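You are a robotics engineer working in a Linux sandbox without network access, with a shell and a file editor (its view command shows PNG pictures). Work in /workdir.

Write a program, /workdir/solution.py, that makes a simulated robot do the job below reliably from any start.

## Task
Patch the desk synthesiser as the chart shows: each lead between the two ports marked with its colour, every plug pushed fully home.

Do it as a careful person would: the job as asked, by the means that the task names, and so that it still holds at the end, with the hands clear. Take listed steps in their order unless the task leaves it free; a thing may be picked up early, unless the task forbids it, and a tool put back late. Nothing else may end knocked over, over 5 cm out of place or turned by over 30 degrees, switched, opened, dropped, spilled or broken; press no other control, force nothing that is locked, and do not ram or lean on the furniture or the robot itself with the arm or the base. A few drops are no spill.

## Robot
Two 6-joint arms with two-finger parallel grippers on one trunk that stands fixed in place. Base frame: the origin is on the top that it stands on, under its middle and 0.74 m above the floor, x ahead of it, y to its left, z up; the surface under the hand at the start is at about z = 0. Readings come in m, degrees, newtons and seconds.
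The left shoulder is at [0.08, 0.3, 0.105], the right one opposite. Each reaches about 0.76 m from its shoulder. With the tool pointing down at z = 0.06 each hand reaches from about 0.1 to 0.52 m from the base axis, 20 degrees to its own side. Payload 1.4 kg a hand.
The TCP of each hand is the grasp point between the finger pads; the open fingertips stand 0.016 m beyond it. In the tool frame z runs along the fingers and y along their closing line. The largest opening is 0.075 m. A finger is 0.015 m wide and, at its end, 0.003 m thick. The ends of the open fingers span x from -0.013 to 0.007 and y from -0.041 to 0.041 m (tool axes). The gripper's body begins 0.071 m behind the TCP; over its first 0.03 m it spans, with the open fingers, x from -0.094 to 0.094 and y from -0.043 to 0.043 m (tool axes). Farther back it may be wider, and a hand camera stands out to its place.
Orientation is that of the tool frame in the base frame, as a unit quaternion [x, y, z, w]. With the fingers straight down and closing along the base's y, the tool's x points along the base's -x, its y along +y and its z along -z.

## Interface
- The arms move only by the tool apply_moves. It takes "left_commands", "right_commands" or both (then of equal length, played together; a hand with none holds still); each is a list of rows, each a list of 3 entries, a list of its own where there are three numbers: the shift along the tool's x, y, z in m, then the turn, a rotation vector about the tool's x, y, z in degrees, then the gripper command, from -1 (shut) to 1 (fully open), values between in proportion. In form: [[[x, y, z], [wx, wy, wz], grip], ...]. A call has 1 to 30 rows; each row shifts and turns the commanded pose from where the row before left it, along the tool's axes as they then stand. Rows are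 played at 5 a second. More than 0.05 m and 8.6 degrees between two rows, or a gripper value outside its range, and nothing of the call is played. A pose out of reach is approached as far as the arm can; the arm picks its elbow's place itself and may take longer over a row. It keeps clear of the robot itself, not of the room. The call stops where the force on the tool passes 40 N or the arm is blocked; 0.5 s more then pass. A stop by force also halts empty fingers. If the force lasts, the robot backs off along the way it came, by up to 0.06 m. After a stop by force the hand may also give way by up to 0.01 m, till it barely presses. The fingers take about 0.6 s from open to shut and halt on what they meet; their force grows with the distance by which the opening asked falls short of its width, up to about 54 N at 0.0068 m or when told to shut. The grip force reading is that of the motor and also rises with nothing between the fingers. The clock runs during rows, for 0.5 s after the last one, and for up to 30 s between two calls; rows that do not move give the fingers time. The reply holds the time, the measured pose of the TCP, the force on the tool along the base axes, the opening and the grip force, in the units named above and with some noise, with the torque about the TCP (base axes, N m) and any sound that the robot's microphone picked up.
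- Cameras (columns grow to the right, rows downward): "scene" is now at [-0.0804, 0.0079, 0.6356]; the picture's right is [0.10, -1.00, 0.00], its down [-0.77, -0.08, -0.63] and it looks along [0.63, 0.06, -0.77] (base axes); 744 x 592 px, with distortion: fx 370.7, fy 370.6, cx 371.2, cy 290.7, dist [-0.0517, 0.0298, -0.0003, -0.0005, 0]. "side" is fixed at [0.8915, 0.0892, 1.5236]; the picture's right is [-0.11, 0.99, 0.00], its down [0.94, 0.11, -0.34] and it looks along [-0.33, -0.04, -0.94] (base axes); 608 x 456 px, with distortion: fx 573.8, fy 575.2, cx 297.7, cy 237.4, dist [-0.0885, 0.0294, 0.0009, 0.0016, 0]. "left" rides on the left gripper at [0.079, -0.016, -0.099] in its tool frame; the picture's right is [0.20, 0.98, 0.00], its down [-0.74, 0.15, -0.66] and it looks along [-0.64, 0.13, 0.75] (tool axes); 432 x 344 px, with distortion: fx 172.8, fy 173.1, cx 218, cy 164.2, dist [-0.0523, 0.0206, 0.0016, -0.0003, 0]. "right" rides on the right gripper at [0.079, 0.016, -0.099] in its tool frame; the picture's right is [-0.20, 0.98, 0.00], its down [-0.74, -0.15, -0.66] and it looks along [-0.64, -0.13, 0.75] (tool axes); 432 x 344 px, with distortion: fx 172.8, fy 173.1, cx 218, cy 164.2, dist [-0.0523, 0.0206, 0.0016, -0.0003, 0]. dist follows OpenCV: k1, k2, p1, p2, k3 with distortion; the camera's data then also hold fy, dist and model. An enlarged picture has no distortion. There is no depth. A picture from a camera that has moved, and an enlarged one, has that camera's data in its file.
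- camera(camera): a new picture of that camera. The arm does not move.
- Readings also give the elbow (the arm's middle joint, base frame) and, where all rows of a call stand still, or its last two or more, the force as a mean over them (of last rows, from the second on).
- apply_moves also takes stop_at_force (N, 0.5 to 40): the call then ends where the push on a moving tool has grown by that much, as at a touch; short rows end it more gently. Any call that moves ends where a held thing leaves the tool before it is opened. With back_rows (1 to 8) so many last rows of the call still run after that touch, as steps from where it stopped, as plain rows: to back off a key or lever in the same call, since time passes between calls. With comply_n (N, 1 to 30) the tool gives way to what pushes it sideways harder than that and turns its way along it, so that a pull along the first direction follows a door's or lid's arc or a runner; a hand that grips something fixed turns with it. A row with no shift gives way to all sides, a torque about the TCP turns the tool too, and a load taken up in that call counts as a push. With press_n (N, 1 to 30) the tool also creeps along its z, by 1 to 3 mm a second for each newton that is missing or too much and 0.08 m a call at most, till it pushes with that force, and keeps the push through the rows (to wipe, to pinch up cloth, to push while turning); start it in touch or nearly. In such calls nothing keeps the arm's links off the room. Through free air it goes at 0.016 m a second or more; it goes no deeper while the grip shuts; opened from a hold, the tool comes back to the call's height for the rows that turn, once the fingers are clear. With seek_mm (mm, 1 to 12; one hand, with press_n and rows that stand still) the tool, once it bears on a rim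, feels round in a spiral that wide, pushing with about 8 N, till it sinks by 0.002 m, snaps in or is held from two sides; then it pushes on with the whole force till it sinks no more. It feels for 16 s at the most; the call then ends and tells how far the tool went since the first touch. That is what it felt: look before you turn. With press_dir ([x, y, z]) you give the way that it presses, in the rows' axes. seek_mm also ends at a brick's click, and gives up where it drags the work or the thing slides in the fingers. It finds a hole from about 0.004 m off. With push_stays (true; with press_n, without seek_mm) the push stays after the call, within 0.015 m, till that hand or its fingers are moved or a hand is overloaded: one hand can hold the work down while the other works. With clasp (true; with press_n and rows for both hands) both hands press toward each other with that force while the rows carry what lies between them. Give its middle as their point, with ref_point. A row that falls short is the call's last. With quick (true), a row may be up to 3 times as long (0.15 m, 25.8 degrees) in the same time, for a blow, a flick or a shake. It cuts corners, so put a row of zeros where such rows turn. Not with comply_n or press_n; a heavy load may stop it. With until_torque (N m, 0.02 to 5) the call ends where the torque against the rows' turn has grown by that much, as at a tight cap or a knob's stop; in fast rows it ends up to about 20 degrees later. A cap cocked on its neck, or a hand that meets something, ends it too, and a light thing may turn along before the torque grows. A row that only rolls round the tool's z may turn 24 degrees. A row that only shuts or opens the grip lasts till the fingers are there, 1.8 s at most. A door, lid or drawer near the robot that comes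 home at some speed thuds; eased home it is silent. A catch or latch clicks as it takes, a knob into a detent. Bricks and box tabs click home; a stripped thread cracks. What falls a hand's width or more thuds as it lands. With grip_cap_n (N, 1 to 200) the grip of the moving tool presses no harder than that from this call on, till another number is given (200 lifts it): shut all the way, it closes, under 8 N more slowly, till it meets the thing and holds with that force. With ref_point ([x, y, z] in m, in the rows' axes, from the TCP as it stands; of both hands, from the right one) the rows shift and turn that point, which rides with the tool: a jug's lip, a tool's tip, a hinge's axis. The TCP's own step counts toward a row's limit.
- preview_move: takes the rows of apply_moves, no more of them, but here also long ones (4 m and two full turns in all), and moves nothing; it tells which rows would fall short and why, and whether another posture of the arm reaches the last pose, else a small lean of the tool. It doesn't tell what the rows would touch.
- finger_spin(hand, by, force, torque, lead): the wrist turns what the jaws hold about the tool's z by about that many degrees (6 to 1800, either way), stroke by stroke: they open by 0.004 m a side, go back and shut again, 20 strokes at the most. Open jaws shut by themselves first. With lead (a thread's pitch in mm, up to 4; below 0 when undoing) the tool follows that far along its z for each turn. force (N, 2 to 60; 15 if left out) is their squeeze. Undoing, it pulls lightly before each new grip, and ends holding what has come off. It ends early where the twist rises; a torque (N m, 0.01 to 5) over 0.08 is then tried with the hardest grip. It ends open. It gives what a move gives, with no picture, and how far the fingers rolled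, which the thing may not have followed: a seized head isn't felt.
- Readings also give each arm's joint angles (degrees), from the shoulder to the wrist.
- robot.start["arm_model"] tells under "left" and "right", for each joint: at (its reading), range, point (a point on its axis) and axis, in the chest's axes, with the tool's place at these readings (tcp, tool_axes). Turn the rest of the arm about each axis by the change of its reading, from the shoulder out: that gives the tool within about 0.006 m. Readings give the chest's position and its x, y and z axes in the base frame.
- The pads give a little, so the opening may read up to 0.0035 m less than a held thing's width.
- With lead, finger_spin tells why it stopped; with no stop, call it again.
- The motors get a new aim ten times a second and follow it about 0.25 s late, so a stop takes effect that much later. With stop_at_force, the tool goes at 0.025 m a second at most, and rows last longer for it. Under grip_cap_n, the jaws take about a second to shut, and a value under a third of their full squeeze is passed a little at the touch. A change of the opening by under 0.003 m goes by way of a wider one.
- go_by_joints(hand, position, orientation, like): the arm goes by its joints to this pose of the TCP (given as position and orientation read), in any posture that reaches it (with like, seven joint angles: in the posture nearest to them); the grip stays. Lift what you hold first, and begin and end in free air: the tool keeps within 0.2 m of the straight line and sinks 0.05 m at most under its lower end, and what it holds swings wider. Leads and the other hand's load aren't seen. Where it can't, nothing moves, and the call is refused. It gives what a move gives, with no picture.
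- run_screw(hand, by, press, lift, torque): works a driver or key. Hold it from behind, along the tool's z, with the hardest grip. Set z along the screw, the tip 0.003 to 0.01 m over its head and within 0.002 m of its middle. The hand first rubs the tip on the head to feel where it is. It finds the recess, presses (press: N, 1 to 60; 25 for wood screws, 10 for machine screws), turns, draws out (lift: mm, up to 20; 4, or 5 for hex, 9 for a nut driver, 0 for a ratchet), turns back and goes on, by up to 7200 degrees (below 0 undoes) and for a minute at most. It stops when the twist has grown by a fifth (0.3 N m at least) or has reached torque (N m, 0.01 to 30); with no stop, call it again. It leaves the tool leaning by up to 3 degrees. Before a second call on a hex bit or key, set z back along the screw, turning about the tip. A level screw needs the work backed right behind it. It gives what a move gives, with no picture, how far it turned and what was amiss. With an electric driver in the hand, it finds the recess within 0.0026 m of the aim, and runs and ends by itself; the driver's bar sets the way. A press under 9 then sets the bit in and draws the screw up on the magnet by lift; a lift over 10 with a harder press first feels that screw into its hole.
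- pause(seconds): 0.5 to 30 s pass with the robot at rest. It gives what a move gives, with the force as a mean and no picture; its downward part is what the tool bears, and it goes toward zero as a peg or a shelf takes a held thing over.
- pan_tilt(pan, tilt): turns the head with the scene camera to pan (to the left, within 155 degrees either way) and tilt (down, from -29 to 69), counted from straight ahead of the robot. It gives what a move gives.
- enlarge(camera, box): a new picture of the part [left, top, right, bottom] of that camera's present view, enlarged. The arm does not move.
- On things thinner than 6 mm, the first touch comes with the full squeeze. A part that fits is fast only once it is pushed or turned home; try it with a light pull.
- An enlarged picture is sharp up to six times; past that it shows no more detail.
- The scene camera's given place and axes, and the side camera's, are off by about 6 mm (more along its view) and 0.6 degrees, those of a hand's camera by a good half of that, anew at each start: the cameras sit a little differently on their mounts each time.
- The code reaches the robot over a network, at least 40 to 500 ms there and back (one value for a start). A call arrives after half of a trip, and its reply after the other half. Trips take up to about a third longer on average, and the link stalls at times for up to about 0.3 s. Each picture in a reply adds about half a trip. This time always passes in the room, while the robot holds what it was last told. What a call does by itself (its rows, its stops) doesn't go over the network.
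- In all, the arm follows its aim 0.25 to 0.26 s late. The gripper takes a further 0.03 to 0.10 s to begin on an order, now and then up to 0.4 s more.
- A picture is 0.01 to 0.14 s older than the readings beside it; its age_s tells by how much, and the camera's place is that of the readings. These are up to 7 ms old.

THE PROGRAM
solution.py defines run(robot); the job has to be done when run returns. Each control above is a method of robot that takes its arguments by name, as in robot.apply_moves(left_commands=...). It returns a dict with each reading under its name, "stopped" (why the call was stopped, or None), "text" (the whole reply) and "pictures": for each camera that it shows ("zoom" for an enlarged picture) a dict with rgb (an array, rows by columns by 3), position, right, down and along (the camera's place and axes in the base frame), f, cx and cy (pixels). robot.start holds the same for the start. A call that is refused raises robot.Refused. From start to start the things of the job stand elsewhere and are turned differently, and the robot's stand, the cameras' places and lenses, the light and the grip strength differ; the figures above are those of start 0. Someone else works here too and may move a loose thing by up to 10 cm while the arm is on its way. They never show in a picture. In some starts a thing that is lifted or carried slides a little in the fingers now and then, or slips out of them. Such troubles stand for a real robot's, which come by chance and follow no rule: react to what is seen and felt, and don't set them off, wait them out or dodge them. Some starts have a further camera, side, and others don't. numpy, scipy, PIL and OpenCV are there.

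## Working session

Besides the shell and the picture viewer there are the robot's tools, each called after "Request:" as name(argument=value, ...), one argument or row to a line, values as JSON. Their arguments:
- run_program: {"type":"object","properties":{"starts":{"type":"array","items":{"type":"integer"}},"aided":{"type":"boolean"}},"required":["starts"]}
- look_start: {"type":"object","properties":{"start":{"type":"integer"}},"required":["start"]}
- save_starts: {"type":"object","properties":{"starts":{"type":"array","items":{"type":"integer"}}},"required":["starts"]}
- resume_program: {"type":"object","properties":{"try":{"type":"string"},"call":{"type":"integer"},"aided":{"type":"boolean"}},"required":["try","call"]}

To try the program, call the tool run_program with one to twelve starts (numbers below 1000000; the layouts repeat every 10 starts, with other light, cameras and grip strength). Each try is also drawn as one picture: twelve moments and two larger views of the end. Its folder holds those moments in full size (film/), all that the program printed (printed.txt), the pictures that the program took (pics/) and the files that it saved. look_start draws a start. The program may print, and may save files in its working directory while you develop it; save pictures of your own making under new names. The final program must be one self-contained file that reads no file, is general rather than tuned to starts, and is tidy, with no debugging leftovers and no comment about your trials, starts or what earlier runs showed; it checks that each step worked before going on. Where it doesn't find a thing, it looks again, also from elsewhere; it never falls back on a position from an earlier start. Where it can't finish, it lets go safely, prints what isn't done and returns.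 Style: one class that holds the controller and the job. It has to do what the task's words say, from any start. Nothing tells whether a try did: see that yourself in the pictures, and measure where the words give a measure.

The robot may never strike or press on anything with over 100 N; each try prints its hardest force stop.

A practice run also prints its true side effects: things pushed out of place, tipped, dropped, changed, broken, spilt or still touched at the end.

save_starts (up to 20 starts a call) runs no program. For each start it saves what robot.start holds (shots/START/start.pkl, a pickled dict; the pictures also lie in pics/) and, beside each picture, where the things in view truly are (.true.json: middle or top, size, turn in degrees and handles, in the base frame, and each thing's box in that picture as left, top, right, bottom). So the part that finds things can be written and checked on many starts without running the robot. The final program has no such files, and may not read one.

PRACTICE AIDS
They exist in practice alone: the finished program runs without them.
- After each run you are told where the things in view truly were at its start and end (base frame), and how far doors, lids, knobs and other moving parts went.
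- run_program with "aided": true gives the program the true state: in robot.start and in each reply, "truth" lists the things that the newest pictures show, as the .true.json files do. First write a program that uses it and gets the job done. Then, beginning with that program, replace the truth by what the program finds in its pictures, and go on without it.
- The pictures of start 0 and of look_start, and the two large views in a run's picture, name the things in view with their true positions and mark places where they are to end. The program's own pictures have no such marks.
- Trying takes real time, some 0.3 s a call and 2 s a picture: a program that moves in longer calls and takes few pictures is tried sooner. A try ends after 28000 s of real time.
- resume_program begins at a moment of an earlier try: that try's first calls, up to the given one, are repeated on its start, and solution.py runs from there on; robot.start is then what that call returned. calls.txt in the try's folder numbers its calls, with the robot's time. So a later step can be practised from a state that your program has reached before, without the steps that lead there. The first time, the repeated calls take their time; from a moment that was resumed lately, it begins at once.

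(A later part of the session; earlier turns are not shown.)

```bash
cd /workdir; cat src/e_plan.py src/f_steps.py
```

```text
    # Choosing postures

    @staticmethod
    def grasp_pose(point, axis, slant, approach):
        """The tool pose that holds a plug from the approach direction, its axis slant off the fingers."""
        sin, cos = np.sin(slant)[..., None], np.cos(slant)[..., None]
        x, z = sin * axis - cos * np.sign(sin) * approach, cos * axis + abs(sin) * approach
        axes = np.stack([x, np.cross(z, x), z], -1)
        return pose(point - axis * BODY / 2 - axes @ PINCH, axes)

    @staticmethod
    def approaches(axis, angles):
        """Directions square to a plug: round a standing one, or to either side of straight down."""
        first = X if axis[2] < -0.9 else -Z
        return turn(-axis, angles) @ unit(first - (first @ axis) * axis)

    @staticmethod
    def slant(arm):
        return np.arctan2(arm.grasp.axis[0], arm.grasp.axis[2])

    def heading(self, arm):
        return np.arctan2(-self.tool(arm)[0, 1], self.tool(arm)[1, 1])

    def upright(self, arm, tip, heading):
        """The tool pose that stands the held plug upright with its tip at a place."""
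        grasp = arm.grasp
        axes = aimed(heading, self.slant(arm)) @ turn(unit(np.cross(grasp.axis, Y)), -grasp.axis[1])
        return pose(tip - axes @ (grasp.point + SHAFT * grasp.axis), axes)

    def awkwardness(self, arm, tools, skip):
        """A cost of tool poses for nearness to joint limits and to things; infinite if impossible."""
        joints = self.joints_for(arm, tools)
        raised = self.joints_for(arm, shifted(tools, 0.045 * Z))
        margin = np.minimum(np.minimum(joints, raised) - JOINT_LOW, JOINT_HIGH - np.maximum(joints, raised))
        margin = (margin * [1, 1, 0.4, 1, 1, 1]).min(-1)
        cost = np.full(margin.shape, np.inf)
        able = margin > 3 * DEG
        gap = self.clearance(arm, joints[able], 0.026, skip, working=True)
        brush = np.maximum(self.brush(arm, joints[able]), self.brush(arm, raised[able]))
        cost[able] = (2 * ramp(margin[able], 14 * DEG, 3 * DEG) ** 2 + 3 * ramp(gap, 0.014, 0.003) ** 2 + 1000 * brush
                      + 8 * self.tangle(tools[able], skip) + np.where((gap < 0.003) | (brush > 0.002), np.inf, 0))
        return cost

    def pick_options(self, arm, plug):
        """For each slant, the cost and the approach angle of the best way to take the plug."""
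        standing = plug.axis[2] < -0.9
        reach = 180 if standing else 20 + 100 * plug.axis[2] ** 2
        angles = np.linspace(-reach, reach, 73 if standing else 11) * DEG
        tools = self.grasp_pose(plug.point, plug.axis, SLANTS[:, None], self.approaches(plug.axis, angles))
        cost = self.awkwardness(arm, tools, plug) + 20 * tools[..., 2, 1] ** 2
        return cost.min(1), angles[cost.argmin(1)]

    def entry_cost(self, arm, tools, plug, port):
        """The cost of tool poses with the plug steady in a port, where the head camera has to see past the hand."""
        sight = unit((self.hole(port) - self.camera_frame("scene")[:3, 3])[:2])
        facing = unit(tools[..., :2, 2])
        cost = (self.awkwardness(arm, tools, plug) + 2 * (facing @ sight) ** 2
                + np.where((facing[..., 1] * arm.side > 0) | (abs(facing @ sight) > 0.78), np.inf, 0))
        if port == plug.goal:
            cost += np.minimum(self.awkwardness(arm, shifted(tools, (STEADY - SHAFT) * Z), plug) / 2, 2.5)
        return cost

    def entry_options(self, arm, plug, port):
        """For each slant, the cost of the best way to start the plug into the port."""
        approaches = self.approaches(-Z, -arm.side * HEADINGS[HEADINGS > 0])
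        tools = self.grasp_pose(self.hole(port) + (SHAFT - STEADY) * Z, -Z, SLANTS[STANDS, None], approaches)
        cost = np.full(len(SLANTS), np.inf)
        cost[STANDS] = self.entry_cost(arm, tools, plug, port).min(1) + 1.5 * abs(SLANTS[STANDS] - 40 * DEG)
        return cost

    def heading_costs(self, arm, port):
        """For each heading, the cost of putting the held plug into the port; failed tries count against it."""
        cost = self.entry_cost(arm, self.upright(arm, self.hole(port) - STEADY * Z, HEADINGS), arm.held, port)
        return cost + sum(2 + 2 * ramp(abs(HEADINGS - heading), 25 * DEG, 0) for tried, heading in arm.grasp.entries if tried == port)

    def onward(self, arm, plug, port):
        """The cost for this arm of taking the plug anew in a port and bringing it to its own one."""
        cost = (self.entry_options(arm, plug, port) + self.entry_options(arm, plug, plug.goal)).min()
        return cost + 3 * norm(PORTS[port] - PORTS[plug.goal]) + (1 if arm.held is plug else 3)

    def spare_ports(self, plug):
        """The free ports within reach of the plug's cable."""
        taken = {each.port for each in self.plugs} | {plug.goal, plug.mate.goal}
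        anchors = PORTS[list({plug.mate.goal, plug.mate.port} - {None})]
        return [port for port in range(len(PORTS)) if port not in taken and norm(PORTS[port] - anchors).max() < SPAN]

    def port_for(self, arm):
        """The held plug's own port, or a spare one where it is to be taken anew, or none if its grip suits neither."""
        plug = arm.held
        costs = {port: min(self.onward(each, plug, port) for each in self.arms.values()) for port in self.spare_ports(plug)}
        costs = {port: self.heading_costs(arm, port).min() + costs.get(port, 0) for port in [plug.goal, *costs]}
        return min(costs, key=costs.get) if np.isfinite(min(costs.values())) else None

    def usable(self, arm):
        """Whether the plug can be stood in some port as it is held; notes that port."""
        arm.grasp.port = self.port_for(arm) if len(arm.grasp.entries) < 3 and 0 < self.slant(arm) < 77 * DEG else None
        return arm.grasp.port is not None

    def allot(self, arm, plug):
        """Gives this arm's plug the port that lies more to its side, and the mate the other one."""
        plug.mate.goal, plug.goal = sorted(self.wanted[plug.colour])[::arm.side]

    def plan(self, plug):
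        """The arm, slant and approach that are best for taking the plug and for what comes next."""
        plans = []
        for arm in self.arms.values():
            cost, angles = self.pick_options(arm, plug)
            if plug.mate.port is None:
                self.allot(arm, plug)
                cost += np.minimum(self.entry_options(arm, plug, plug.goal), np.where(STANDS, 4, 12))
            else:
                cost += self.entry_options(arm, plug, plug.goal)
            plans.append(SimpleNamespace(arm=arm, cost=cost.min(), slant=SLANTS[cost.argmin()], angle=angles[cost.argmin()]))
        best = min(plans, key=lambda plan: plan.cost)
        if plug.mate.port is None:
            self.allot(best.arm, plug)
        return best

    def lead_order(self):
        """Leads between near ports first: their loops fall beyond the other ports. Left before right."""
        def rank(colour):
            first, second = PORTS[self.wanted[colour]]
            return norm(first - second) - 0.01 * (first + second)[1]

        return sorted(self.wanted, key=rank)

    # Getting ready

    def viewpoints(self, arm, targets):
        """Safe postures that show the hand's camera most of the targets past the shut fingers.

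        Returns their joints, the camera's place from the targets' middle, and the share that shows.
        """
        joints = self.random.uniform([-75, -16, 22, -60, -82, -112], [75, 60, 120, 82, 82, 112], (60000, 6)) * DEG
        tools = self.chain(arm, joints + arm.errors[:6])[0]
        cameras = tools @ arm.mount
        local = (targets - cameras[:, None, :3, 3]) @ cameras[:, :3, :3]
        across, down = np.moveaxis(local[..., :2] / np.maximum(local[..., 2:], 1e-3), -1, 0)
        fingers = (down > -0.33) & (abs(across) < 0.3 + 0.55 * down + 0.3 * (down > 0.3))
        share = ((abs(across) < 1.2) & (abs(down) < 0.93) & ~fingers).mean(1)
        able = share > 0.5
        if not self.wanted:
            able &= -arm.side * joints[:, 0] < 20 * DEG
        able[able] = (self.clearance(arm, joints[able], 0.01) > 0.045) & (self.brush(arm, joints[able]) == 0)
        if not able.any():
            raise Setback(f"the {arm.hand} hand finds no place to look from")
        return joints[able], cameras[able, :3, 3] - targets.mean(0), share[able]

    def calibrate(self, arm):
        """Looks at the panel from unlike postures to learn where the hand truly is."""
        options, eyes, share = self.viewpoints(arm, out_of(self.synth, PORTS))
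        options = options[(share > 0.85) & (norm(eyes) < 0.33) & (unit(eyes)[:, 2] > 0.45)]
        visited = [self.joints(arm)]
        while len(arm.sightings) < 7:
            if len(visited) > 14 or not len(options):
                raise Setback(f"the {arm.hand} hand's camera does not make out the panel")
            visited.append(options[np.argmax(norm((options[:, None] - visited) * [2, 2, 1, 1, 1, 1]).min(1))])
            self.travel(arm, visited[-1])
            view = self.look(arm.hand, out_of(self.synth, PORTS), 0.03)
            if len(arm.sightings) < 4:
                seen = self.search_panel(view, self.synth, 0.05, np.arange(-8, 9, 2) * DEG)
                view.frame = self.synth @ np.linalg.inv(seen) @ view.frame
            if self.register(view, 0.01) >= 4 and self.register(view) >= 10:
                self.learn_errors(arm, view)
                self.balance(view)

    def study_chart(self):
        """Reads the chart, which stands between the arms and faces away from the head."""
        targets = out_of(self.chart, grid([-0.22, -0.155, -0.09], np.linspace(-0.23, 0.11, 7), [0]).reshape(-1, 3))
        for attempt in range(8):
            arm = self.arms["right" if attempt % 2 else "left"]
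            with contextlib.suppress(Setback):
                options, eyes, share = self.viewpoints(arm, targets)
                self.travel(arm, options[np.argmax(3 * share + unit(eyes) @ SHEET_AXES[:, 2])])
                self.read_chart(self.look(arm.hand, targets))
            self.rest(arm)
            if self.wanted:
                return self.trace_chart()
        raise Setback("the chart could not be read")

    def prepare(self):
        self.find_panel()
        for arm in self.arms.values():
            arm.grip = -0.9
            self.rest(arm)
        for arm in self.arms.values():
            self.calibrate(arm)
            self.rest(arm)
        self.study_chart()
        for colour in self.wanted:
            ends = [SimpleNamespace(colour=colour, point=None, axis=None, port=None, goal=None, home=False, pushes=0)
                    for _ in range(2)]
            ends[0].mate, ends[1].mate = ends[::-1]
            self.plugs += ends

    # Finding the leads

    def survey(self, loose):
        """Looks for the plugs of a loose lead till one is found that a hand can take."""
        found = []
        for guesses in self.search_rounds(loose[0].colour):
            self.spot_plugs(loose[0].colour, guesses, found)
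            for plug, fit in itertools.zip_longest(loose, found):
                plug.point, plug.axis = (fit.point, fit.axis) if fit else (None, None)
            if any(np.isfinite(self.plan(plug).cost) for plug in loose[:len(found)]):
                break

    def search_rounds(self, colour):
        """Guesses at loose plugs: in the head camera's view, then in the hands' views."""
        middles = [np.array([0.4, y, MAT_Z + BODY_RADIUS]) for y in (-0.44, 0, 0.44)]
        self.overview = self.overview or [self.look("scene", middle, 0.24) for middle in middles]
        yield [guess for view, middle in zip(self.overview, middles) for guess in self.likely_plugs(view, colour, middle, 0.3)]
        patches = [out_of(self.synth, np.array(place)) for place in
                   ([0.11, -0.09, -0.04], [0.11, 0.09, -0.04], [-0.02, 0, 0], [-0.02, -0.28, -0.04], [-0.02, 0.28, -0.04])]
        patches = [np.array([x, y, 0.01]) for x in (0.2, 0.42, 0.02) for y in (0.53, -0.53)] + patches
        known = [plug.point for plug in self.plugs if plug.colour == colour and plug.point is not None]
        if known:
            patches = [patch for patch in sorted(patches, key=lambda patch: norm(patch - known[0])) if norm(patch - known[0]) < 0.5]
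        for patch in patches:
            arm = self.arms["left" if patch[1] > self.synth[1, 3] - 0.01 else "right"]
            with contextlib.suppress(Setback):
                options, eyes, share = self.viewpoints(arm, patch + grid([-0.1, 0, 0.1], [-0.1, 0, 0.1], [0]).reshape(-1, 3))
                cost = 10 * norm(eyes - [0.02, 0, 0.25]) - 5 * share + 0.3 * norm(options - self.joints(arm))
                self.reach(arm, options[cost.argmin()], 0.004)
                yield self.likely_plugs(self.look(arm.hand, patch, 0.2), colour, patch, 0.2)

    def close_views(self, arm, target, radius=0.05):
        return [self.look(camera, target, radius) for camera in (arm.hand, "scene")]

    def refit(self, views, plug):
        """Fits a loose plug anew in close views, near where it was thought to be."""
        def place(tries):
            axes = unit(axis + tries[:, 3:])
            return middle + tries[:, :3] + axes * BODY / 2, axes

        middle, axis, middles = self.middle(plug), plug.axis, []
        for view, spread in zip(views, ((0.005, 0.15), (0.003, 0.04))):
            point, axis = self.scatter_fit([view], plug.colour, place, np.repeat(spread, 3))
            middle = point - axis * BODY / 2
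            middles.append(middle)
        fit = self.edge_fit(views, plug.colour, point, axis, (), middles[0] - middle, 0.002)
        return self.rested(views, plug.colour, fit, 0.002)

    def seek_hanging(self, views, plug, spot, kink):
        """Looks for a plug that hangs near the spot, up to kink off the plumb: in the head's view, then along its lines of sight."""
        def best_tilts(view):
            axes = turn(unit((spot - view.frame[:3, 3]) * [1, 1, 0]), np.arange(-kink, kink + DEG, 8 * DEG)) @ -Z
            scores = np.array([self.hanging_scores(view, plug.colour, points, axis, 0.0025) for axis in axes])
            return scores.max(0), axes[scores.argmax(0)]

        points = spot + grid([0], np.arange(-0.14, 0.14, 0.003), np.arange(-0.07, 0.13, 0.006))[0]
        scores = best_tilts(views[1])[0]
        scores *= 1 + (scores == maximum_filter(scores, 7))
        points = points.reshape(-1, 3)[np.argsort(-scores.ravel())[:12], None] + np.arange(-2, 3)[:, None] * 0.008 * Z
        points = points + np.arange(-0.09, 0.09, 0.0035)[:, None, None, None] * unit(points - views[1].frame[:3, 3])
        points = points[points[..., 2] > spot[2] - 0.03]
        (near, near_axes), (far, far_axes) = map(best_tilts, views)
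        best = np.argmax(near * far)
        slopes = [axis / -axis[2] for axis in (near_axes[best], far_axes[best])]
        plug.point, plug.axis = points[best], unit(sum(slopes) + Z)
        return near[best] > 0.08 and far[best] > 0.04

    def spot_hanging(self, views, plug):
        """Fits a hanging plug anew near where it was; gives nothing if the hand's camera does not show it there."""
        hand, head = views
        eye = head.frame[:3, 3]
        places = plug.point + 0.0015 * grid([0], np.arange(-14, 15), np.arange(-13, 14))[0]
        covered = self.hidden(head, self.outline(places[::2, ::2], plug.axis, eye)[0]).repeat(2, 0).repeat(2, 1)[1:, 1:]
        far = np.where(covered, 0.45, self.plug_scores(head, plug.colour, places, plug.axis, 0.0011)).mean(-1)
        about = maximum_filter(far, 3)
        likely = about >= np.percentile(about, 80)
        depths = 0.0018 * np.arange(-12, 13)[:, None] * unit(plug.point - eye)
        points = (places[likely] + depths[:, None]).reshape(-1, 3)
        near = self.hanging_scores(hand, plug.colour, points, plug.axis, 0.0014)
        best = np.argmax(near * self.held_scores(hand, plug.colour, points, plug.axis) * np.tile(about[likely], len(depths)) ** 8
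                         * np.exp(-(norm(points - plug.point) / 0.018) ** 2))
        places = places + depths[best // likely.sum()]
        other = places.reshape(-1, 3)[np.argmax(far * np.exp(-(norm(places - points[best]) / 0.012) ** 2))]
        ties = [(station, Y, other[1] + station * plug.axis[1], 0.0007) for station in (SHAFT, -BODY)]
        if near[best] > 0.015:
            return self.edge_fit(views, plug.colour, other, plug.axis, ties, points[best] - other, 0.002)

    def gauge(self, plug):
        """How far the plug's shoulder stands above its port, and how well it shows there: 0 if the port is empty."""
        view = self.look("scene", self.hole(plug.port) + 0.02 * Z, 0.08)
        if self.register(view) < 2 and self.panel_moved():
            view = self.look("scene", self.hole(plug.port) + 0.02 * Z, 0.08)
        heights = np.arange(-0.002, SHAFT - 0.005, 0.00025)
        scores = self.plug_scores(view, plug.colour, self.hole(plug.port) + heights[:, None] * Z, -Z, 0.0007)
        scores = np.delete(scores, np.r_[SHAFT_SIDES, TIP], 1).mean(1)
        empty = (norm(self.match_marks(view, self.synth, 0.002, 0.8)[0] - PORTS[plug.port]) < 0.001).any()
        return heights[scores.argmax()], 0 if empty else scores.max()

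    def inspect(self, plug):
        """Checks by sight that a plug stands in its port, and how deep; a poor view does not gainsay its snap."""
        height, score = self.gauge(plug)
        if score < (0.01 if plug.home else 0.12):
            plug.point, plug.port, plug.home = None, None, False
        elif not plug.home or score > 0.33 and height > 0.003:
            plug.point = self.hole(plug.port) + height * Z
            plug.home = plug.port == plug.goal and score > 0.33 and height < 0.001
```

```bash
cd /workdir; cat dev.py x1.py part.sh; ./part.sh 037_start65 240 425 170
```

```text
import pickle as _pk, time as _time, os as _os, traceback as _tb
np.set_printoptions(precision=4,suppress=True,linewidth=250)
_log=open('log.txt','w'); _t0=_time.time()
def log(*a):
    _log.write(' '.join(str(x) for x in a)+'\n'); _log.flush()
_limit=[1e9]
class _Spy:
    def __init__(s,r): s.r=r; s.start=r.start; s.Refused=r.Refused; s.n=0; s.truth=None
    def __getattr__(s,k):
        def f(**kw):
            if _time.time()-_t0>_limit[0]: raise RuntimeError('late')
            out=getattr(s.r,k)(**kw); s.n+=1
            if out.get('truth'): s.truth=out['truth']
            if k=='apply_moves':
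                extra=[l for l in out['text'].split('\n') if l.strip() and not l.startswith(('left_','right_','chest','head','time','stops so far')) and 'allow a turn' not in l]
                if extra: log('      TEXT',s.n,extra)
            return out
        return f
def _truth(self,colour,near=None):
    t=[x for x in self.robot.truth or [] if x['name']==colour+' patch plug']
    if near is not None: t=sorted(t,key=lambda x:norm(np.array(x['centre'])-near))[:1]
    return [(list(map(float,x['centre'])),x.get('tilt')) for x in t]
def _wrap(name,after=None,before=None):
    f=getattr(Patcher,name,None)
    if f is None: return
    def g(self,*a,**k):
        if before: before(self,*a,**k)
        r=f(self,*a,**k)
        if after: after(self,r,*a,**k)
        return r
    setattr(Patcher,name,g)
def _short(x):
    if isinstance(x,list): return x[0].colour
    if hasattr(x,'hand'): return x.hand
    if hasattr(x,'mate'): return f'{x.colour}@{x.point} ax {None if x.axis is None else x.axis.round(2)} port {x.port}'
    if isinstance(x,float): return round(x/DEG)
    return x
def _stamp(self): return '[#%d t%.0f r%.0f]'%(self.robot.n,self.reading['time'],_time.time()-_t0)
for _n in ('calibrate','study_chart','enter','seat','push','survey','hand_over','set_down','let_go','take','advance','hang','catch','hover','line_up','insert'):
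    _wrap(_n,before=lambda self,*a,_n=_n,**k: log(_stamp(self),_n,*map(_short,a)))
def _looked(self,v,*a): v.n=self.robot.n; v.sig=int((v.rgb*255).round().astype(int).sum())
_wrap('look',_looked)
_wrap('register',lambda self,r,v,*a: log('      reg',v.n,r,(1000*((v.frame-v.f0)@[0,0,.125,1])[:3]).round(1)),lambda self,v,*a: setattr(v,'f0',v.frame))
_wrap('read_chart',lambda self,r,v: (log('chart',v.n,r,self.wanted,None if self.chart is None else (self.chart[:3,3],self.chart[0,1]/DEG)),_dump(self,'chart',[v],None)))
_os.makedirs('fits',exist_ok=True)
def _state(self): return {k:v for k,v in self.__dict__.items() if k not in('robot','reading','lenses','marks')}
def _dump(self,kind,views,args):
    vs=[SimpleNamespace(**{k:x for k,x in v.__dict__.items() if k not in('rgb','layers')}) for v in views]
    _dump.k=getattr(_dump,'k',0)+1
    _pk.dump((kind,vs,args,self.robot.truth,_state(self)),open('fits/%04d_%s_%d.pkl'%(self.robot.n,kind,_dump.k),'wb'))
def _fit(f): return f'c {f.point-0.004*f.axis} ax {f.axis.round(2)} tilt {np.degrees(np.arccos(-f.axis[2])):.0f} dr {(f.drift*1000).round(1)} sc {f.body:.2f} {f.shaft:.2f}'
_depth=[0]
def _edge(self,f,views,colour,point,axis,ties=(),*a,**k):
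    if not _depth[0]:
        log('      fit',[v.n for v in views],_fit(f),_truth(self,colour,f.point)); _dump(self,'fit',views,(colour,point,axis,ties,[f]))
_wrap('edge_fit',_edge)
def _spotted(self,f,view,colour,resting):
    _depth[0]=0; log('      ray',view.n,colour,_fit(f),_truth(self,colour,f.point)); _dump(self,'ray',[view],(colour,resting,[f]))
_wrap('fit_on_ray',_spotted,lambda *a: _depth.__setitem__(0,1))
def _refitted(self,f,views,plug):
    _depth[0]=0; log('      refit',[v.n for v in views],_fit(f),_truth(self,plug.colour,f.point)); _dump(self,'refit',views,(plug,[f]))
_wrap('refit',_refitted,lambda *a: _depth.__setitem__(0,1))
_wrap('plan',lambda self,r,plug: log('    plan',_short(plug),'goal',plug.goal,'->',r.arm.hand,'slant %.0f angle %.0f cost %.1f'%(r.slant/DEG,r.angle/DEG,r.cost)))
_wrap('gauge',lambda self,r,plug: log('    gauge',self.robot.n,plug.colour,plug.port,plug.home,'h %.1f sc %.2f'%(r[0]*1000,r[1]),_truth(self,plug.colour,plug.point)))
_wrap('bear',lambda self,r,arm,goal,F: log('        bear',self.robot.n,F,'tip',(1000*(self.tip(arm)-PANEL_Z*Z)).round(1),'F',self.reading[arm.hand+'_ft_force']))
_wrap('sight_held',lambda self,r,arm,*a: log('      held',(1000*self.middle(arm.grasp)).round(1),'slant %.1f skew %.1f'%(np.arctan2(arm.grasp.axis[0],arm.grasp.axis[2])/DEG,arm.grasp.axis[1]/DEG),'' if not a else ('miss',(1000*(self.tip(arm)-r)).round(1)),'q',(self.joints(arm)/DEG).round()))
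def _steered(self,r,arm,now,goal,*a):
    T=self.tool(arm); h=arm.hand
    log('        steer',self.robot.n,(1000*(goal-now)[:3,3]).round(1),'moved',(1000*(T-self._was)[:3,3]).round(1),'lag',((self.solve(arm,arm.command)-self.joints(arm))/DEG).round(1),'F',self.reading[h+'_ft_force'])
_wrap('steer',_steered,lambda self,arm,*a: setattr(self,'_was',self.tool(arm)))
_wrap('set_fingers',lambda self,r,arm,*a,**k: log('      fingers',self.robot.n,a,self.opening(arm),self.reading[arm.hand+'_grasp_force']))
def save(self,name):
    d=dict(self.__dict__); d.pop('robot'); _pk.dump(d,open(f'state_{name}.pkl','wb')); log(_stamp(self),'SAVED',name)
def restore(robot,path):
    P=Patcher.__new__(Patcher); P.__dict__.update(_pk.load(open(path,'rb'))); P.robot=_Spy(robot)
    return upgrade(P)
Patcher.note=lambda self,s: log(_stamp(self),'SETBACK',s)
def _snap(self,*a):
    _snap.k=getattr(_snap,'k',0)+1; save(self,'%d'%self.robot.n)
_wrap('advance',before=_snap)

_os.makedirs('snaps',exist_ok=True)
def snap(self,tag,at=None,r=0.2):
    v=self.look('scene',self.synth[:3,3]+0.12*Z if at is None else at,r)
    cv2.imwrite('snaps/%04d_%s.jpg'%(self.robot.n,tag),(v.rgb[...,::-1]*255).astype('u1'))
def snapping(*names):
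    for n in names: _wrap(n,lambda self,*a,n=n,**k: snap(self,n))
_wrap('dip',lambda self,r,*a: log('      dip',r))
_wrap('travel',lambda self,r,arm,goal: log('        travel',self.robot.n,arm.hand,(goal/DEG).round(),'span %.3f'%self.span(arm,self.tool(arm)),'open',self.opening(arm)))
def _hung(self,f,views,plug):
    _depth[0]=0; arm=self.arms[views[0].camera]; colour,spot=plug.colour,plug.point
    if not f: log('      hanging',[v.n for v in views],None); return
    log('      hanging',[v.n for v in views],_fit(f),_truth(self,colour,f.point),'off',(1000*(self.middle(f)+f.drift*[1,0,1]-out_of(self.tool(arm),PINCH))*[1,-arm.side,1]).round()); _dump(self,'hang',views,(colour,spot,[f]))
_wrap('spot_hanging',_hung,lambda *a: _depth.__setitem__(0,1))
_fails=[0,2]
def _note(self,s):
    log(_stamp(self),'SETBACK',s); snap(self,'setback'); _fails[0]+=1
    if _fails[0]>=_fails[1]: raise RuntimeError('enough')
Patcher.note=_note
_wrap('glide',lambda self,r,arm,*a: log('        glide',self.robot.n,arm.hand[0],'z %.0f'%(1000*self.tool(arm)[2,3]),'lag',((self.solve(arm,arm.command)-self.solve(arm,self.read_pose(arm)))/DEG).round(1),'F',self.reading[arm.hand+'_ft_force'],'held' if arm.held else 'free'))
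_wrap('seek_hanging',lambda self,r,views,plug,spot,kink: (log('      seek',[v.n for v in views],r,(1000*(plug.point-spot)).round(),plug.axis.round(2),_truth(self,plug.colour,plug.point)),_dump(self,'seek',views,(plug.colour,spot,[SimpleNamespace(point=plug.point,axis=plug.axis)]))))
for _n in ('regrip','stir','lift','rise'):
    _wrap(_n,before=lambda self,*a,_n=_n,**k: log(_stamp(self),_n,a[0].hand))
def upgrade(P):
    for p in P.plugs: p.__dict__.setdefault('pushes',0)
    for a in P.arms.values():
        if hasattr(a,'grasp'): a.grasp.__dict__.setdefault('entries',[]); a.grasp.__dict__.setdefault('offers',0)
    return P
_wrap('panel_moved',lambda self,r: (log(_stamp(self),'MOVED',(1000*(self.synth-self.mat)[:2,3]).round(),'%.1f'%((self.synth-self.mat)[1,0]/DEG)),snap(self,'moved')) if r else 0)
def run(robot):
  try:
    _fails[1]=9
    P=Patcher(_Spy(robot))
    _wrap('prepare',lambda self,r:(save(self,'prep'),log('synth',self.synth[:3,3],self.synth[1,0]/DEG,[a.errors[9:11] for a in self.arms.values()])))
    snapping('catch','hand_over','enter','let_go')
    _limit[0]=4700
    P.work()
    log('all' if all(p.home for p in P.plugs) else 'not done',_stamp(P))
  except Exception: log(_tb.format_exc())
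#!/bin/bash
# part.sh run from to [width]
awk -v a=$2 -v b=$3 '/^\[#/{n=substr($1,3)+0} n>=a && n<b' runs/$1/log.txt | grep -v -E "SAVED|advance" | sed -e 's/  */ /g' -e 's/array//g' -e 's/\[ /[/g' -e 's/ \]/]/g' | cut -c1-${4:-150}
[#241 t341 r690] take green@[0.2501 -0.5504 0.007] ax [0.87 -0.48 -0.] port None
 plan green@[0.2501 -0.5504 0.007] ax [0.87 -0.48 -0.] port None goal 1 -> right slant -75 angle 0 cost 12.8
 travel 242 right [-52. 4. 102. 62. 6. -24.] span 0.000 open 0.0269
 refit [243, 244] c [0.2465 -0.5487 0.007] ax [0.88 -0.48 -0.] tilt 90 dr [0.8 -1.9 1.7] sc 0.68 0.67 [([0.247, -0.541, 0.007], 90)]
 plan green@[0.25 -0.5506 0.007] ax [0.88 -0.48 -0.] port None goal 1 -> right slant -75 angle 0 cost 12.8
 glide 245 r z 36 lag [-0.3 0.4 0.4 -0.5 0.8 -0.5] F [-0.6, 0.1, 2.4] free
 steer 246 [-0.4 0.1 -10.6] moved [0.7 -0.6 -9.9] lag [-0.5 0.4 0.6 -0.6 0.7 -0.5] F [0.8, 0.0, 1.2]
 steer 247 [-1.1 0.7 -7.6] moved [-1. 1. -6.4] lag [-0.5 0.6 0.6 -0.8 0.6 -0.4] F [0.5, -1.1, 4.9]
 fingers 248 (0,) 0.0125 60.2
[#248 t354 r698] lift right
 glide 249 r z 64 lag [0.1 -0.5 -0.7 0.5 0. -0.2] F [0.2, 0.2, -2.1] held
[#249 t355 r700] hang right [0.385 -0.0348 0.25]
[#252 t370 r722] catch left green@[0.2266 -0.5923 0.007] ax [0.88 -0.48 0.] port None [0.385 -0.0348 0.25]
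 travel 253 left [-12. 6. 56. 85. -59. 68.] span 0.000 open 0.0694
 seek [255, 256] True [-2. 13. -6.] [-0. -0. -1.] [([0.39, -0.017, 0.251], 4)]
 glide 257 l z 266 lag [-0.2 0.3 0.5 -1.1 0.2 -0.7] F [-0.2, 1.2, 0.3] free
 hanging [258, 259] c [0.3853 -0.0233 0.2528] ax [0.08 -0. -1.] tilt 5 dr [-1.5 0. -1.2] sc 0.59 0.68 [([0.39, -0.017, 0.251], 4)] off [1. 50. 1.]
 glide 260 l z 269 lag [-0.2 0.3 0.1 -0.2 0.3 -0.4] F [3.2, -0.6, 4.4] free
 steer 261 [0.1 -5.5 -2.7] moved [-0.6 -5.5 -2.4] lag [-0.2 0.7 -0.5 0.3 0.3 -0.1] F [-2.4, 1.6, -1.6]
 hanging [262, 263] c [0.3818 -0.0258 0.2473] ax [0.07 -0. -1.] tilt 4 dr [0.5 -0.3 1.] sc 0.59 0.69 [([0.388, -0.018, 0.25], 4)] off [-1. 1. -4.]
 fingers 264 (0,) 0.0123 60.5
 fit [266] c [0.3836 -0.0217 0.2485] ax [0.08 -0. -1.] tilt 4 dr [-0.2 -0. -0.] sc 0.42 0.73 [([0.389, -0.019, 0.25], 5)]
 held [3.1 -0.6 9.6] slant 58.1 skew -0.3 q [-32. 13. 56. 66. -46. 48.]
[#267 t389 r757] hand_over right left [0.385 -0.0348 0.25]
 fingers 271 (0.06,) 0.0599 0.0
 glide 272 r z 278 lag [-0.2 -0.1 -0.5 0.2 0.1 -0.6] F [-0.8, 1.5, -2.8] free
[#273 t406 r786] hang left [0.385 -0.0348 0.25]
[#273 t406 r786] catch right green@[0.25 -0.5506 0.007] ax [0.88 -0.48 -0.] port None [0.385 -0.0348 0.25]
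 travel 274 right [-0. -1. 71. 84. 67. -88.] span 0.000 open 0.0696
 seek [276, 277] True [-13. -45. 0.] [-0.14 0. -0.99] [([0.361, -0.071, 0.261], 7)]
 glide 278 r z 270 lag [0.4 -0. 0.1 -0.2 -0.4 0.6] F [-3.4, -0.7, -3.0] free
 hanging [279, 280] c [0.371 -0.077 0.2557] ax [-0.15 -0.01 -0.99] tilt 9 dr [0.7 -0.2 -0.2] sc 0.54 0.52 [([0.366, -0.07, 0.261], 7)] off [-3. 50. -1.]
 glide 281 r z 272 lag [0.4 -0.1 0.3 -0.5 -0.6 0.8] F [-0.6, -1.1, -1.1] free
 steer 282 [-1. 5.8 -1.7] moved [-1.8 6.4 -2.1] lag [0.5 0.5 -0.6 0.4 -0.6 0.1] F [-4.1, -0.1, -4.7]
 steer 283 [0.8 -0.6 0.4] moved [0.7 0.2 -0.2] lag [0.3 0.2 -0.2 0. -0.5 -0.1] F [-3.4, -1.2, -3.1]
 hanging [284, 285] c [0.3676 -0.0738 0.2632] ax [-0.11 -0. -0.99] tilt 6 dr [-0.4 -0.6 -1.4] sc 0.65 0.67 [([0.373, -0.067, 0.26], 5)] off [-5. 1. 7.]
 steer 286 [-4.9 2.4 6.9] moved [-2.5 3.4 3.4] lag [0.4 -0.7 0. 0.2 -0.6 -0.8] F [0.4, -0.1, 0.8]
 steer 287 [-2.4 -1. 3.5] moved [-2.7 -1.5 3.8] lag [0.4 -0.2 -0.5 0.6 -0.5 -0.8] F [-0.9, -0.3, -1.3]
 hanging [288, 289] c [0.3671 -0.0754 0.2615] ax [-0.11 -0.01 -0.99] tilt 6 dr [0.8 0.9 0.5] sc 0.71 0.66 [([0.368, -0.068, 0.261], 6)] off [1. -2. -0.]
 fingers 290 (0,) 0.0126 59.9
 fit [292] c [0.366 -0.0713 0.2619] ax [-0.11 -0.01 -0.99] tilt 7 dr [-0.1 -0.1 0.] sc 0.38 0.71 [([0.366, -0.068, 0.261], 6)]
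 held [-0.7 0.2 13.] slant 58.6 skew 1.0 q [19. 13. 53. 90. 53. -53.]
[#293 t433 r857] line_up
[#293 t433 r857] hover left [0.3621 0.0482 0.2282]
[#294 t439 r867] hover right [0.3978 -0.1466 0.0792]
[#295 t441 r870] hover left [0.4016 -0.0286 0.0549]
[#296 t442 r872] insert left
 fit [297] c [0.3976 -0.0263 0.2472] ax [-0.01 0. -1.] tilt 0 dr [-0. -0. -0.] sc 0.03 0.58 [([0.405, -0.022, 0.242], 1)]
 held [-4.1 -0.1 7.4] slant 58.0 skew -0.6 q [-31. 17. 53. 66. -47. 44.]
[#298 t442 r876] enter left 9
 glide 299 l z 248 lag [-0. -0.3 0.5 -1.1 0.1 0.] F [3.9, -1.6, 3.0] held
 glide 301 l z 119 lag [-0. -0. 0.4 -0.9 -0. -0.1] F [3.1, -1.0, 0.8] held
 reg 302 11 [1. -0.9 0.6]
 fit [302, 303] c [0.4019 -0.0276 0.1021] ax [-0.01 0.01 -1.] tilt 1 dr [-0.1 -0. -0.] sc 0.38 0.71 [([0.403, -0.021, 0.102], 0)]
 held [2.6 -0.2 10.4] slant 58.3 skew -0.7 ('miss', ([0. , 1.5, 13.1])) q [-31. 15. 87. 34. -47. 44.]
 steer 304 [-0.5 -1. -5.2] moved [1.8 -0.6 -5.] lag [-0.2 -0.2 0.8 -1.1 -0.1 -0.2] F [1.3, -1.2, 2.3]
 reg 305 9 [0.4 -0.9 0.8]
 fit [305, 306] c [0.4033 -0.0285 0.0976] ax [0.02 0.02 -1.] tilt 1 dr [-0.4 -0. -0.3] sc 0.44 0.68 [([0.404, -0.021, 0.097], 1)]
 held [2.4 -0.6 10.7] slant 59.0 skew 0.1 ('miss', ([2.4, 0.8, 8.6])) q [-31. 15. 89. 31. -47. 44.]
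 steer 307 [-1.5 -0. -3.7] moved [-2.1 -2. -2.1] lag [0.1 0.2 0.5 -0.6 -0.3 -0.4] F [1.9, -1.8, 1.7]
 steer 308 [0.7 1.9 -3.7] moved [0.1 0.8 -1.3] lag [0.3 0.4 0.6 -0.6 -0.5 -0.6] F [-1.0, -0.1, 0.6]
 steer 309 [0.6 1.1 -3.3] moved [0.4 1. -2.2] lag [0.2 0.4 0.8 -0.9 -0. -0.7] F [-1.3, -0.1, 1.3]
 steer 310 [0.2 0.1 -4.1] moved [-0.5 1.3 -2.4] lag [-0. 0.5 1. -1.4 0.4 -0.6] F [0.0, 0.4, 2.0]
 steer 311 [0.6 -1.2 -4.6] moved [0.5 -1.7 -4.3] lag [-0. 0.7 0.7 -0.9 0.6 -0.1] F [-0.2, -0.1, 1.0]
 steer 312 [0.1 0.5 -4.3] moved [-1.4 -1. -4.1] lag [0.2 0.8 0.4 -0.6 0.6 -0.] F [-3.2, 0.4, 1.5]
 dip True
[#313 t457 r914] push left [0.4008 -0.028 0.0539]
 bear 314 1 tip [401.7 -27.6 -8.9] F [-1.3, 0.1, 0.9]
 bear 315 2 tip [401.2 -27.5 -10.2] F [-1.9, -0.2, 1.5]
 bear 316 3.5 tip [400.4 -27.9 -12.4] F [0.3, -0.4, 2.8]
 bear 317 5 tip [400.1 -28.4 -14.3] F [-0.4, -1.3, 4.6]
 bear 318 7 tip [399.8 -28. -19.3] F [2.3, -2.7, 5.4]
 bear 319 9 tip [399.3 -28. -22.8] F [-0.4, -0.8, 8.6]
 bear 320 0 tip [400.1 -29.3 -20.2] F [1.7, -0.4, 0.7]
[#320 t464 r930] regrip left
[#320 t464 r930] let_go left
 fingers 321 (np.float64(0.024),) 0.0236 0.2
 glide 322 l z 116 lag [0.1 -0.5 -0.7 0.4 -0.3 0.4] F [-2.5, 0.4, -2.8] free
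[#322 t467 r937] rise left
 glide 323 l z 145 lag [-0.1 -1.2 0.7 -1. -0. -0.2] F [-1.6, -0.2, -1.9] free
 glide 325 l z 178 lag [-0. -0.9 0. -0.5 -0.2 -0.3] F [-1.0, 0.1, -2.7] free
 glide 327 l z 223 lag [0.1 0.3 0. -0.2 -0.2 -0.] F [-4.4, 1.9, -2.4] free
 glide 329 l z 258 lag [-0.1 0.5 -0.2 -0. -0.1 -0.2] F [-7.5, 1.8, -5.1] free
 glide 331 l z 276 lag [-0. 0.8 -0.3 0. -0.2 -0.1] F [-6.2, 1.9, -5.2] free
 glide 333 l z 305 lag [0.2 0.7 -0.4 0.3 -0.3 0.5] F [-5.4, 0.5, -4.6] free
 travel 334 left [0. -12. 82. 70. 0. 0.] span 0.000 open 0.0236
 reg 336 16 [-0.1 -0. -0.8]
 gauge 336 green 9 False h 11.2 sc 0.35 [([0.403, -0.022, 0.07], 1)]
[#336 t479 r965] insert right
 fit [337] c [0.3982 -0.1481 0.2357] ax [-0. -0.01 -1.] tilt 1 dr [-0. -0.1 0.] sc 0.43 0.82 [([0.398, -0.145, 0.236], 0)]
 held [-0.7 0. 13.] slant 58.7 skew 0.4 q [6. 8. 65. 85. 55. -64.]
[#338 t479 r970] enter right 1
 glide 339 r z 249 lag [-0.3 0.3 -0.7 -0.2 0.3 0.1] F [-4.1, 1.9, -0.5] held
 glide 341 r z 128 lag [-0.3 0. 0.9 -0.8 0.3 -0.2] F [1.3, -0.4, 2.0] held
 reg 342 18 [0.3 -0.8 0.]
 fit [342, 343] c [0.4488 -0.2041 0.1117] ax [-0. 0.01 -1.] tilt 0 dr [0.3 -0. 0.5] sc 0.30 0.80 [([0.449, -0.197, 0.112], 1)]
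 held [0.8 0.2 9.4] slant 58.2 skew 0.8 ('miss', ([-1.3, -1.4, 22.7])) q [-2. 12. 88. 55. 54. -61.]
 steer 344 [1.1 1.6 -14.7] moved [0.8 -0.8 -14.4] lag [0.1 0.3 0.3 -0.4 -0.3 0.1] F [-0.3, -1.3, 2.2]
 reg 345 14 [0.5 0.1 -0.3]
 fit [345, 346] c [0.4503 -0.2041 0.0966] ax [0.01 0.01 -1.] tilt 1 dr [0. -0. 0.1] sc 0.40 0.75 [([0.451, -0.197, 0.098], 1)]
 held [1.5 0.1 9.6] slant 58.0 skew 1.0 ('miss', ([0.3, -1.2, 7.6])) q [-2. 12. 92. 50. 54. -61.]
 steer 347 [-0.1 1.8 -2.5] moved [0. 0.2 -2.9] lag [0.3 0.3 0.3 -0.5 -0.3 0.3] F [1.6, -1.5, 2.1]
 steer 348 [-0.1 1.6 -1.6] moved [0.4 1.7 -1.] lag [0.3 0.3 0.3 -0.4 -0.1 0.1] F [-0.8, -0.6, 0.6]
 steer 349 [-0.5 -0.1 -1.7] moved [-1. 0.3 -1.9] lag [0.2 0.6 -0. 0.1 -0. -0.3] F [0.6, -0.3, 0.7]
 steer 350 [0.5 -0.4 -2.8] moved [1. 0.8 -2.] lag [-0. 0.6 0. 0.3 0. -0.7] F [0.0, -1.7, 1.5]
 steer 351 [-0.5 -1.3 -3.8] moved [-1. -0.7 -5.5] lag [-0.2 0.2 0.4 -0.4 0.2 -0.2] F [0.4, 0.2, 0.8]
 dip True
[#352 t496 r1014] push right [0.4496 -0.2026 0.0554]
 bear 353 1 tip [448.7 -201.1 -7.2] F [-0.3, -0.2, 0.3]
 bear 354 2 tip [448.9 -202.4 -9.6] F [0.4, 0.1, 1.0]
 bear 355 3.5 tip [449. -203.6 -12.5] F [-2.9, 1.9, 2.1]
 bear 356 5 tip [448.5 -202.1 -16.] F [2.5, 0.2, 4.7]
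 bear 357 7 tip [449.2 -205.1 -19.9] F [1.4, 0.0, 6.9]
 bear 358 9 tip [448.6 -204. -22.] F [1.1, -0.5, 10.9]
 bear 359 11 tip [448. -205.2 -28.3] F [-0.1, 2.5, 7.9]
 TEXT 360 ['heard: snap']
 bear 360 13 tip [447.3 -204. -33.] F [2.0, -0.2, 12.5]
 bear 361 15 tip [446.8 -204.3 -33.4] F [2.0, 0.1, 16.2]
 bear 362 17 tip [445.7 -203.4 -33.9] F [2.3, 0.2, 16.8]
 bear 363 0 tip [448.7 -201.6 -30.7] F [-3.3, 0.7, -0.4]
[#363 t506 r1042] let_go right
 fingers 364 (np.float64(0.024),) 0.0235 0.1
 glide 365 r z 106 lag [-0.4 -0.7 -0.2 0.2 0.7 -0.3] F [0.3, 0.4, -1.8] free
[#365 t509 r1046] rise right
 glide 366 r z 134 lag [-0.4 -0.9 -0.1 0.3 0.7 -0.3] F [0.7, 0.3, -1.0] free
 glide 368 r z 168 lag [-0.2 -0.7 -0.4 0.1 0.6 -0.1] F [0.0, 2.3, -2.1] free
 glide 370 r z 208 lag [-0.1 -0. -0.2 -0.1 0.5 -0.1] F [-3.6, 3.6, -3.7] free
 glide 372 r z 245 lag [-0. 0.2 -0.1 -0.4 0.5 0.] F [-6.5, 3.0, -3.6] free
 glide 374 r z 267 lag [-0.1 -0.6 0. -0.2 0.9 0.1] F [-2.5, 1.4, -3.1] free
 glide 376 r z 291 lag [-0.3 -0.6 0.2 0.6 0.8 -0.6] F [-0.7, 2.0, -1.6] free
 travel 377 right [0. -12. 82. 70. 0. 0.] span 0.000 open 0.0235
 reg 379 13 [0.1 -0. -0.4]
 gauge 379 green 1 True h -0.8 sc 0.64 [([0.451, -0.196, 0.059], 1)]
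 plan green@[0.4015 -0.0286 0.0663] ax [-0. -0. -1.] port 9 goal 3 -> right slant 46 angle 45 cost 0.6
[#380 t521 r1068] take green@[0.4015 -0.0286 0.0663] ax [-0. -0. -1.] port 9
 plan green@[0.4015 -0.0286 0.0663] ax [-0. -0. -1.] port 9 goal 3 -> right slant 46 angle 45 cost 0.6
 travel 381 right [36. 3. 68. 65. 7. -9.] span 0.000 open 0.0268
 glide 382 r z 122 lag [-0.2 0.4 0.7 -0.6 0.2 -0.6] F [0.1, -0.1, 2.8] free
 reg 383 5 [0.5 -2.5 -0.8]
 plan green@[0.4015 -0.0286 0.0663] ax [-0. -0. -1.] port 9 goal 3 -> right slant 46 angle 45 cost 0.6
 glide 385 r z 98 lag [-0. 0.2 -0.2 -0.8 0. -0.1] F [-2.5, -3.3, -1.5] free
 steer 386 [7. 5.5 -3.1] moved [6.2 5. -3.1] lag [-0.1 0.3 -0.2 -1.1 0. -0.2] F [-1.9, -2.6, -0.8]
 steer 387 [4.3 4.1 -4.9] moved [5.4 3.3 -5.] lag [0.1 0.4 -0.6 -0.5 -0. -0.2] F [-2.8, -3.7, 0.0]
 fingers 388 (0,) 0.0124 60.3
[#388 t533 r1094] lift right
 bear 389 -3 tip [402.6 -26.7 -16.6] F [2.3, 2.2, -3.1]
 bear 390 -5 tip [402.9 -26.4 -15.9] F [-3.3, -2.0, -6.5]
 bear 391 -7 tip [402.3 -25. -12.9] F [-1.6, -2.2, -6.1]
 bear 392 -9 tip [403.8 -26. -3.4] F [-3.9, -3.5, -5.8]
 bear 393 -11 tip [431.9 -8.1 47.3] F [0.0, -0.8, -3.6]
[#393 t538 r1111] rise right
 glide 394 r z 170 lag [0.6 -0.7 -1.4 -1.2 0.6 0.1] F [-2.3, -3.4, -7.1] held
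 glide 396 r z 186 lag [0.9 -0.9 -1.3 -1.5 0.9 0.4] F [-2.3, -4.0, -7.5] held
[#397 t541 r1127] insert right
 fit [398] c [0.4038 -0.0397 0.1664] ax [-0.05 -0.05 -1.] tilt 4 dr [-0.1 -0.1 0.] sc 0.52 0.76 [([0.402, -0.036, 0.166], 4)]
 held [-0.7 0.1 13.8] slant 46.9 skew 0.7 q [36. 8. 77. 55. 5. -8.]
[#399 t541 r1138] enter right 3
 glide 400 r z 191 lag [-1.3 -1.4 -1.9 1.1 -0.4 -0.6] F [-3.8, 4.9, -10.3] held
[#403 t547 r1165] MOVED [-25. -47.] 5.6
 glide 405 r z 137 lag [-2.7 -1. 0.8 3.2 -5.7 -0.7] F [5.6, 10.5, -0.3] held
 reg 406 18 [0.2 1.4 0.5]
 fit [406, 407] c [0.386 -0.1635 0.1208] ax [0.04 0.12 -0.99] tilt 7 dr [-0. -0.1 0.1] sc 0.46 0.71 [([0.387, -0.157, 0.121], 7)]
 held [1. 0.5 10.7] slant 46.5 skew 0.2 ('miss', ([5. , 36.3, 31.7])) q [6. 4. 93. 64. 50. -67.]
 steer 408 [-3.5 -30.8 -22.6] moved [-4.4 -14.3 -16.] lag [-2. -0.5 0.4 3.5 -7.2 -0.2] F [4.6, 7.7, -0.2]
 steer 409 [0.9 -16.5 -6.5] moved [-1.8 0.2 -0.3] lag [-2. -0.2 0.1 3.8 -7.2 -0.2] F [3.3, 7.2, -0.4]
 steer 410 [2.7 -16.7 -6.2] moved [-0.4 -0. -0.] lag [-2. 0. -0. 3.7 -7.2 -0.1] F [3.8, 8.1, -0.7]
[#410 t556 r1198] SETBACK the green plug is held back from its port
[#411 t556 r1199] let_go left
 fingers 412 (np.float64(0.024),) 0.0236 0.0
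[#413 t558 r1205] rise right
 glide 414 r z 153 lag [-0.5 -0.8 -0.7 1.5 -2.5 0.3] F [-0.1, 2.7, -2.8] held
[#417 t559 r1223] MOVED [-29. -59.] 6.8
 glide 419 r z 153 lag [-0.8 -0.7 0.5 0.7 -2. -0.1] F [6.1, 1.9, 1.0] held
 glide 420 r z 150 lag [0.4 0.2 -0.3 -0.5 -0.4 0.3] F [-5.8, -3.9, -1.8] held
 glide 422 r z 191 lag [0.4 -0.7 -0.8 -2.3 1.1 0.2] F [-6.2, -4.4, -6.2] held
 reg 423 14 [0.4 -0.2 -0.3]
 gauge 423 green 1 True h -0.5 sc 0.71 [([0.435, -0.254, 0.059], 0)]
[#423 t568 r1258] insert right
 fit [424] c [0.4105 -0.0442 0.173] ax [-0.05 0.04 -1.] tilt 4 dr [-0.2 0. 0.] sc 0.35 0.61 [([0.412, -0.039, 0.172], 3)]
 held [0.8 0.5 11.] slant 46.6 skew 0.3 q [25. 16. 66. 67. 37. -40.]
```

```bash
cd /workdir; ls runs/037_start65/snaps | head -30; ls runs/037_start65/pics | sed -n '/03[789]/p' | head -40; cat sn.py pc.py
```

```text
0086_catch.jpg
0094_hand_over.jpg
0111_catch.jpg
0135_enter.jpg
0169_enter.jpg
0186_let_go.jpg
0208_enter.jpg
0234_let_go.jpg
0265_catch.jpg
0273_hand_over.jpg
0291_catch.jpg
0313_enter.jpg
0335_let_go.jpg
0352_enter.jpg
0378_let_go.jpg
0404_moved.jpg
0411_setback.jpg
0413_let_go.jpg
0418_moved.jpg
0430_moved.jpg
0437_setback.jpg
0439_let_go.jpg
0444_moved.jpg
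0456_moved.jpg
0463_setback.jpg
0465_let_go.jpg
0477_setback.jpg
0479_let_go.jpg
0486_moved.jpg
0493_let_go.jpg
037_zoom.json
037_zoom.png
039_zoom.json
039_zoom.png
1037_zoom.json
1037_zoom.png
1038_zoom.json
1038_zoom.png
1039_zoom.json
1039_zoom.png
"""sn.py cols WxH run:key ... (key: substring, or -N for the last N)"""
import sys,glob,tools,cv2
cols,size=sys.argv[1:3]; size=tuple(map(int,size.split('x'))); ims=[]
for a in sys.argv[3:]:
    run,_,keys=a.partition(':')
    for d in sorted(glob.glob(f'runs/{run}' if '_' in run else f'runs/{run}_*')):
        fs=sorted(glob.glob(d+'/snaps/*'))
        fs=fs[int(keys):] if keys.startswith('-') else [f for f in fs if any(k in f.split('/')[-1] for k in keys.split(','))]
        for f in fs:
            im=cv2.resize(cv2.imread(f)[80:,50:-50],size,interpolation=3); cv2.putText(im,d.split('start')[-1]+':'+f.split('/')[-1][:-4].lstrip('0'),(2,13),0,.45,(0,255,255)); ims.append(im)
tools.mont(ims,'tmp/o.png',int(cols))
"""pc.py cols WxH run:call,call,... or run:from-to : the program's own pictures by call number"""
import sys,glob,tools,cv2,re
cols,size=sys.argv[1:3]; size=tuple(map(int,size.split('x'))); ims=[]
for a in sys.argv[3:]:
    run,keys=a.split(':')
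    calls=[int(l.split()[0]) for l in open(f'runs/{run}/calls.txt') if 'enlarge' in l]
    fs=sorted(glob.glob(f'runs/{run}/pics/*zoom.png'),key=lambda f:int(f.split('/')[-1].split('_')[0]))
    m=dict(zip(calls[::-1],fs[::-1]))
    for k in keys.split(','):
        lo,hi=(map(int,k.split('-')) if '-' in k else (int(k),int(k)))
        for c in range(lo,hi+1):
            if c in m:
                im=cv2.resize(cv2.imread(m[c]),size,interpolation=3); cv2.putText(im,run.split('start')[-1]+':%d'%c,(2,13),0,.5,(0,255,255)); ims.append(im)
tools.mont(ims,'tmp/o.png',int(cols))
```

```bash
cd /workdir; python3 pc.py 3 520x420 037_start65:378,384,395,397,401,404
```

```text
(no output)
```

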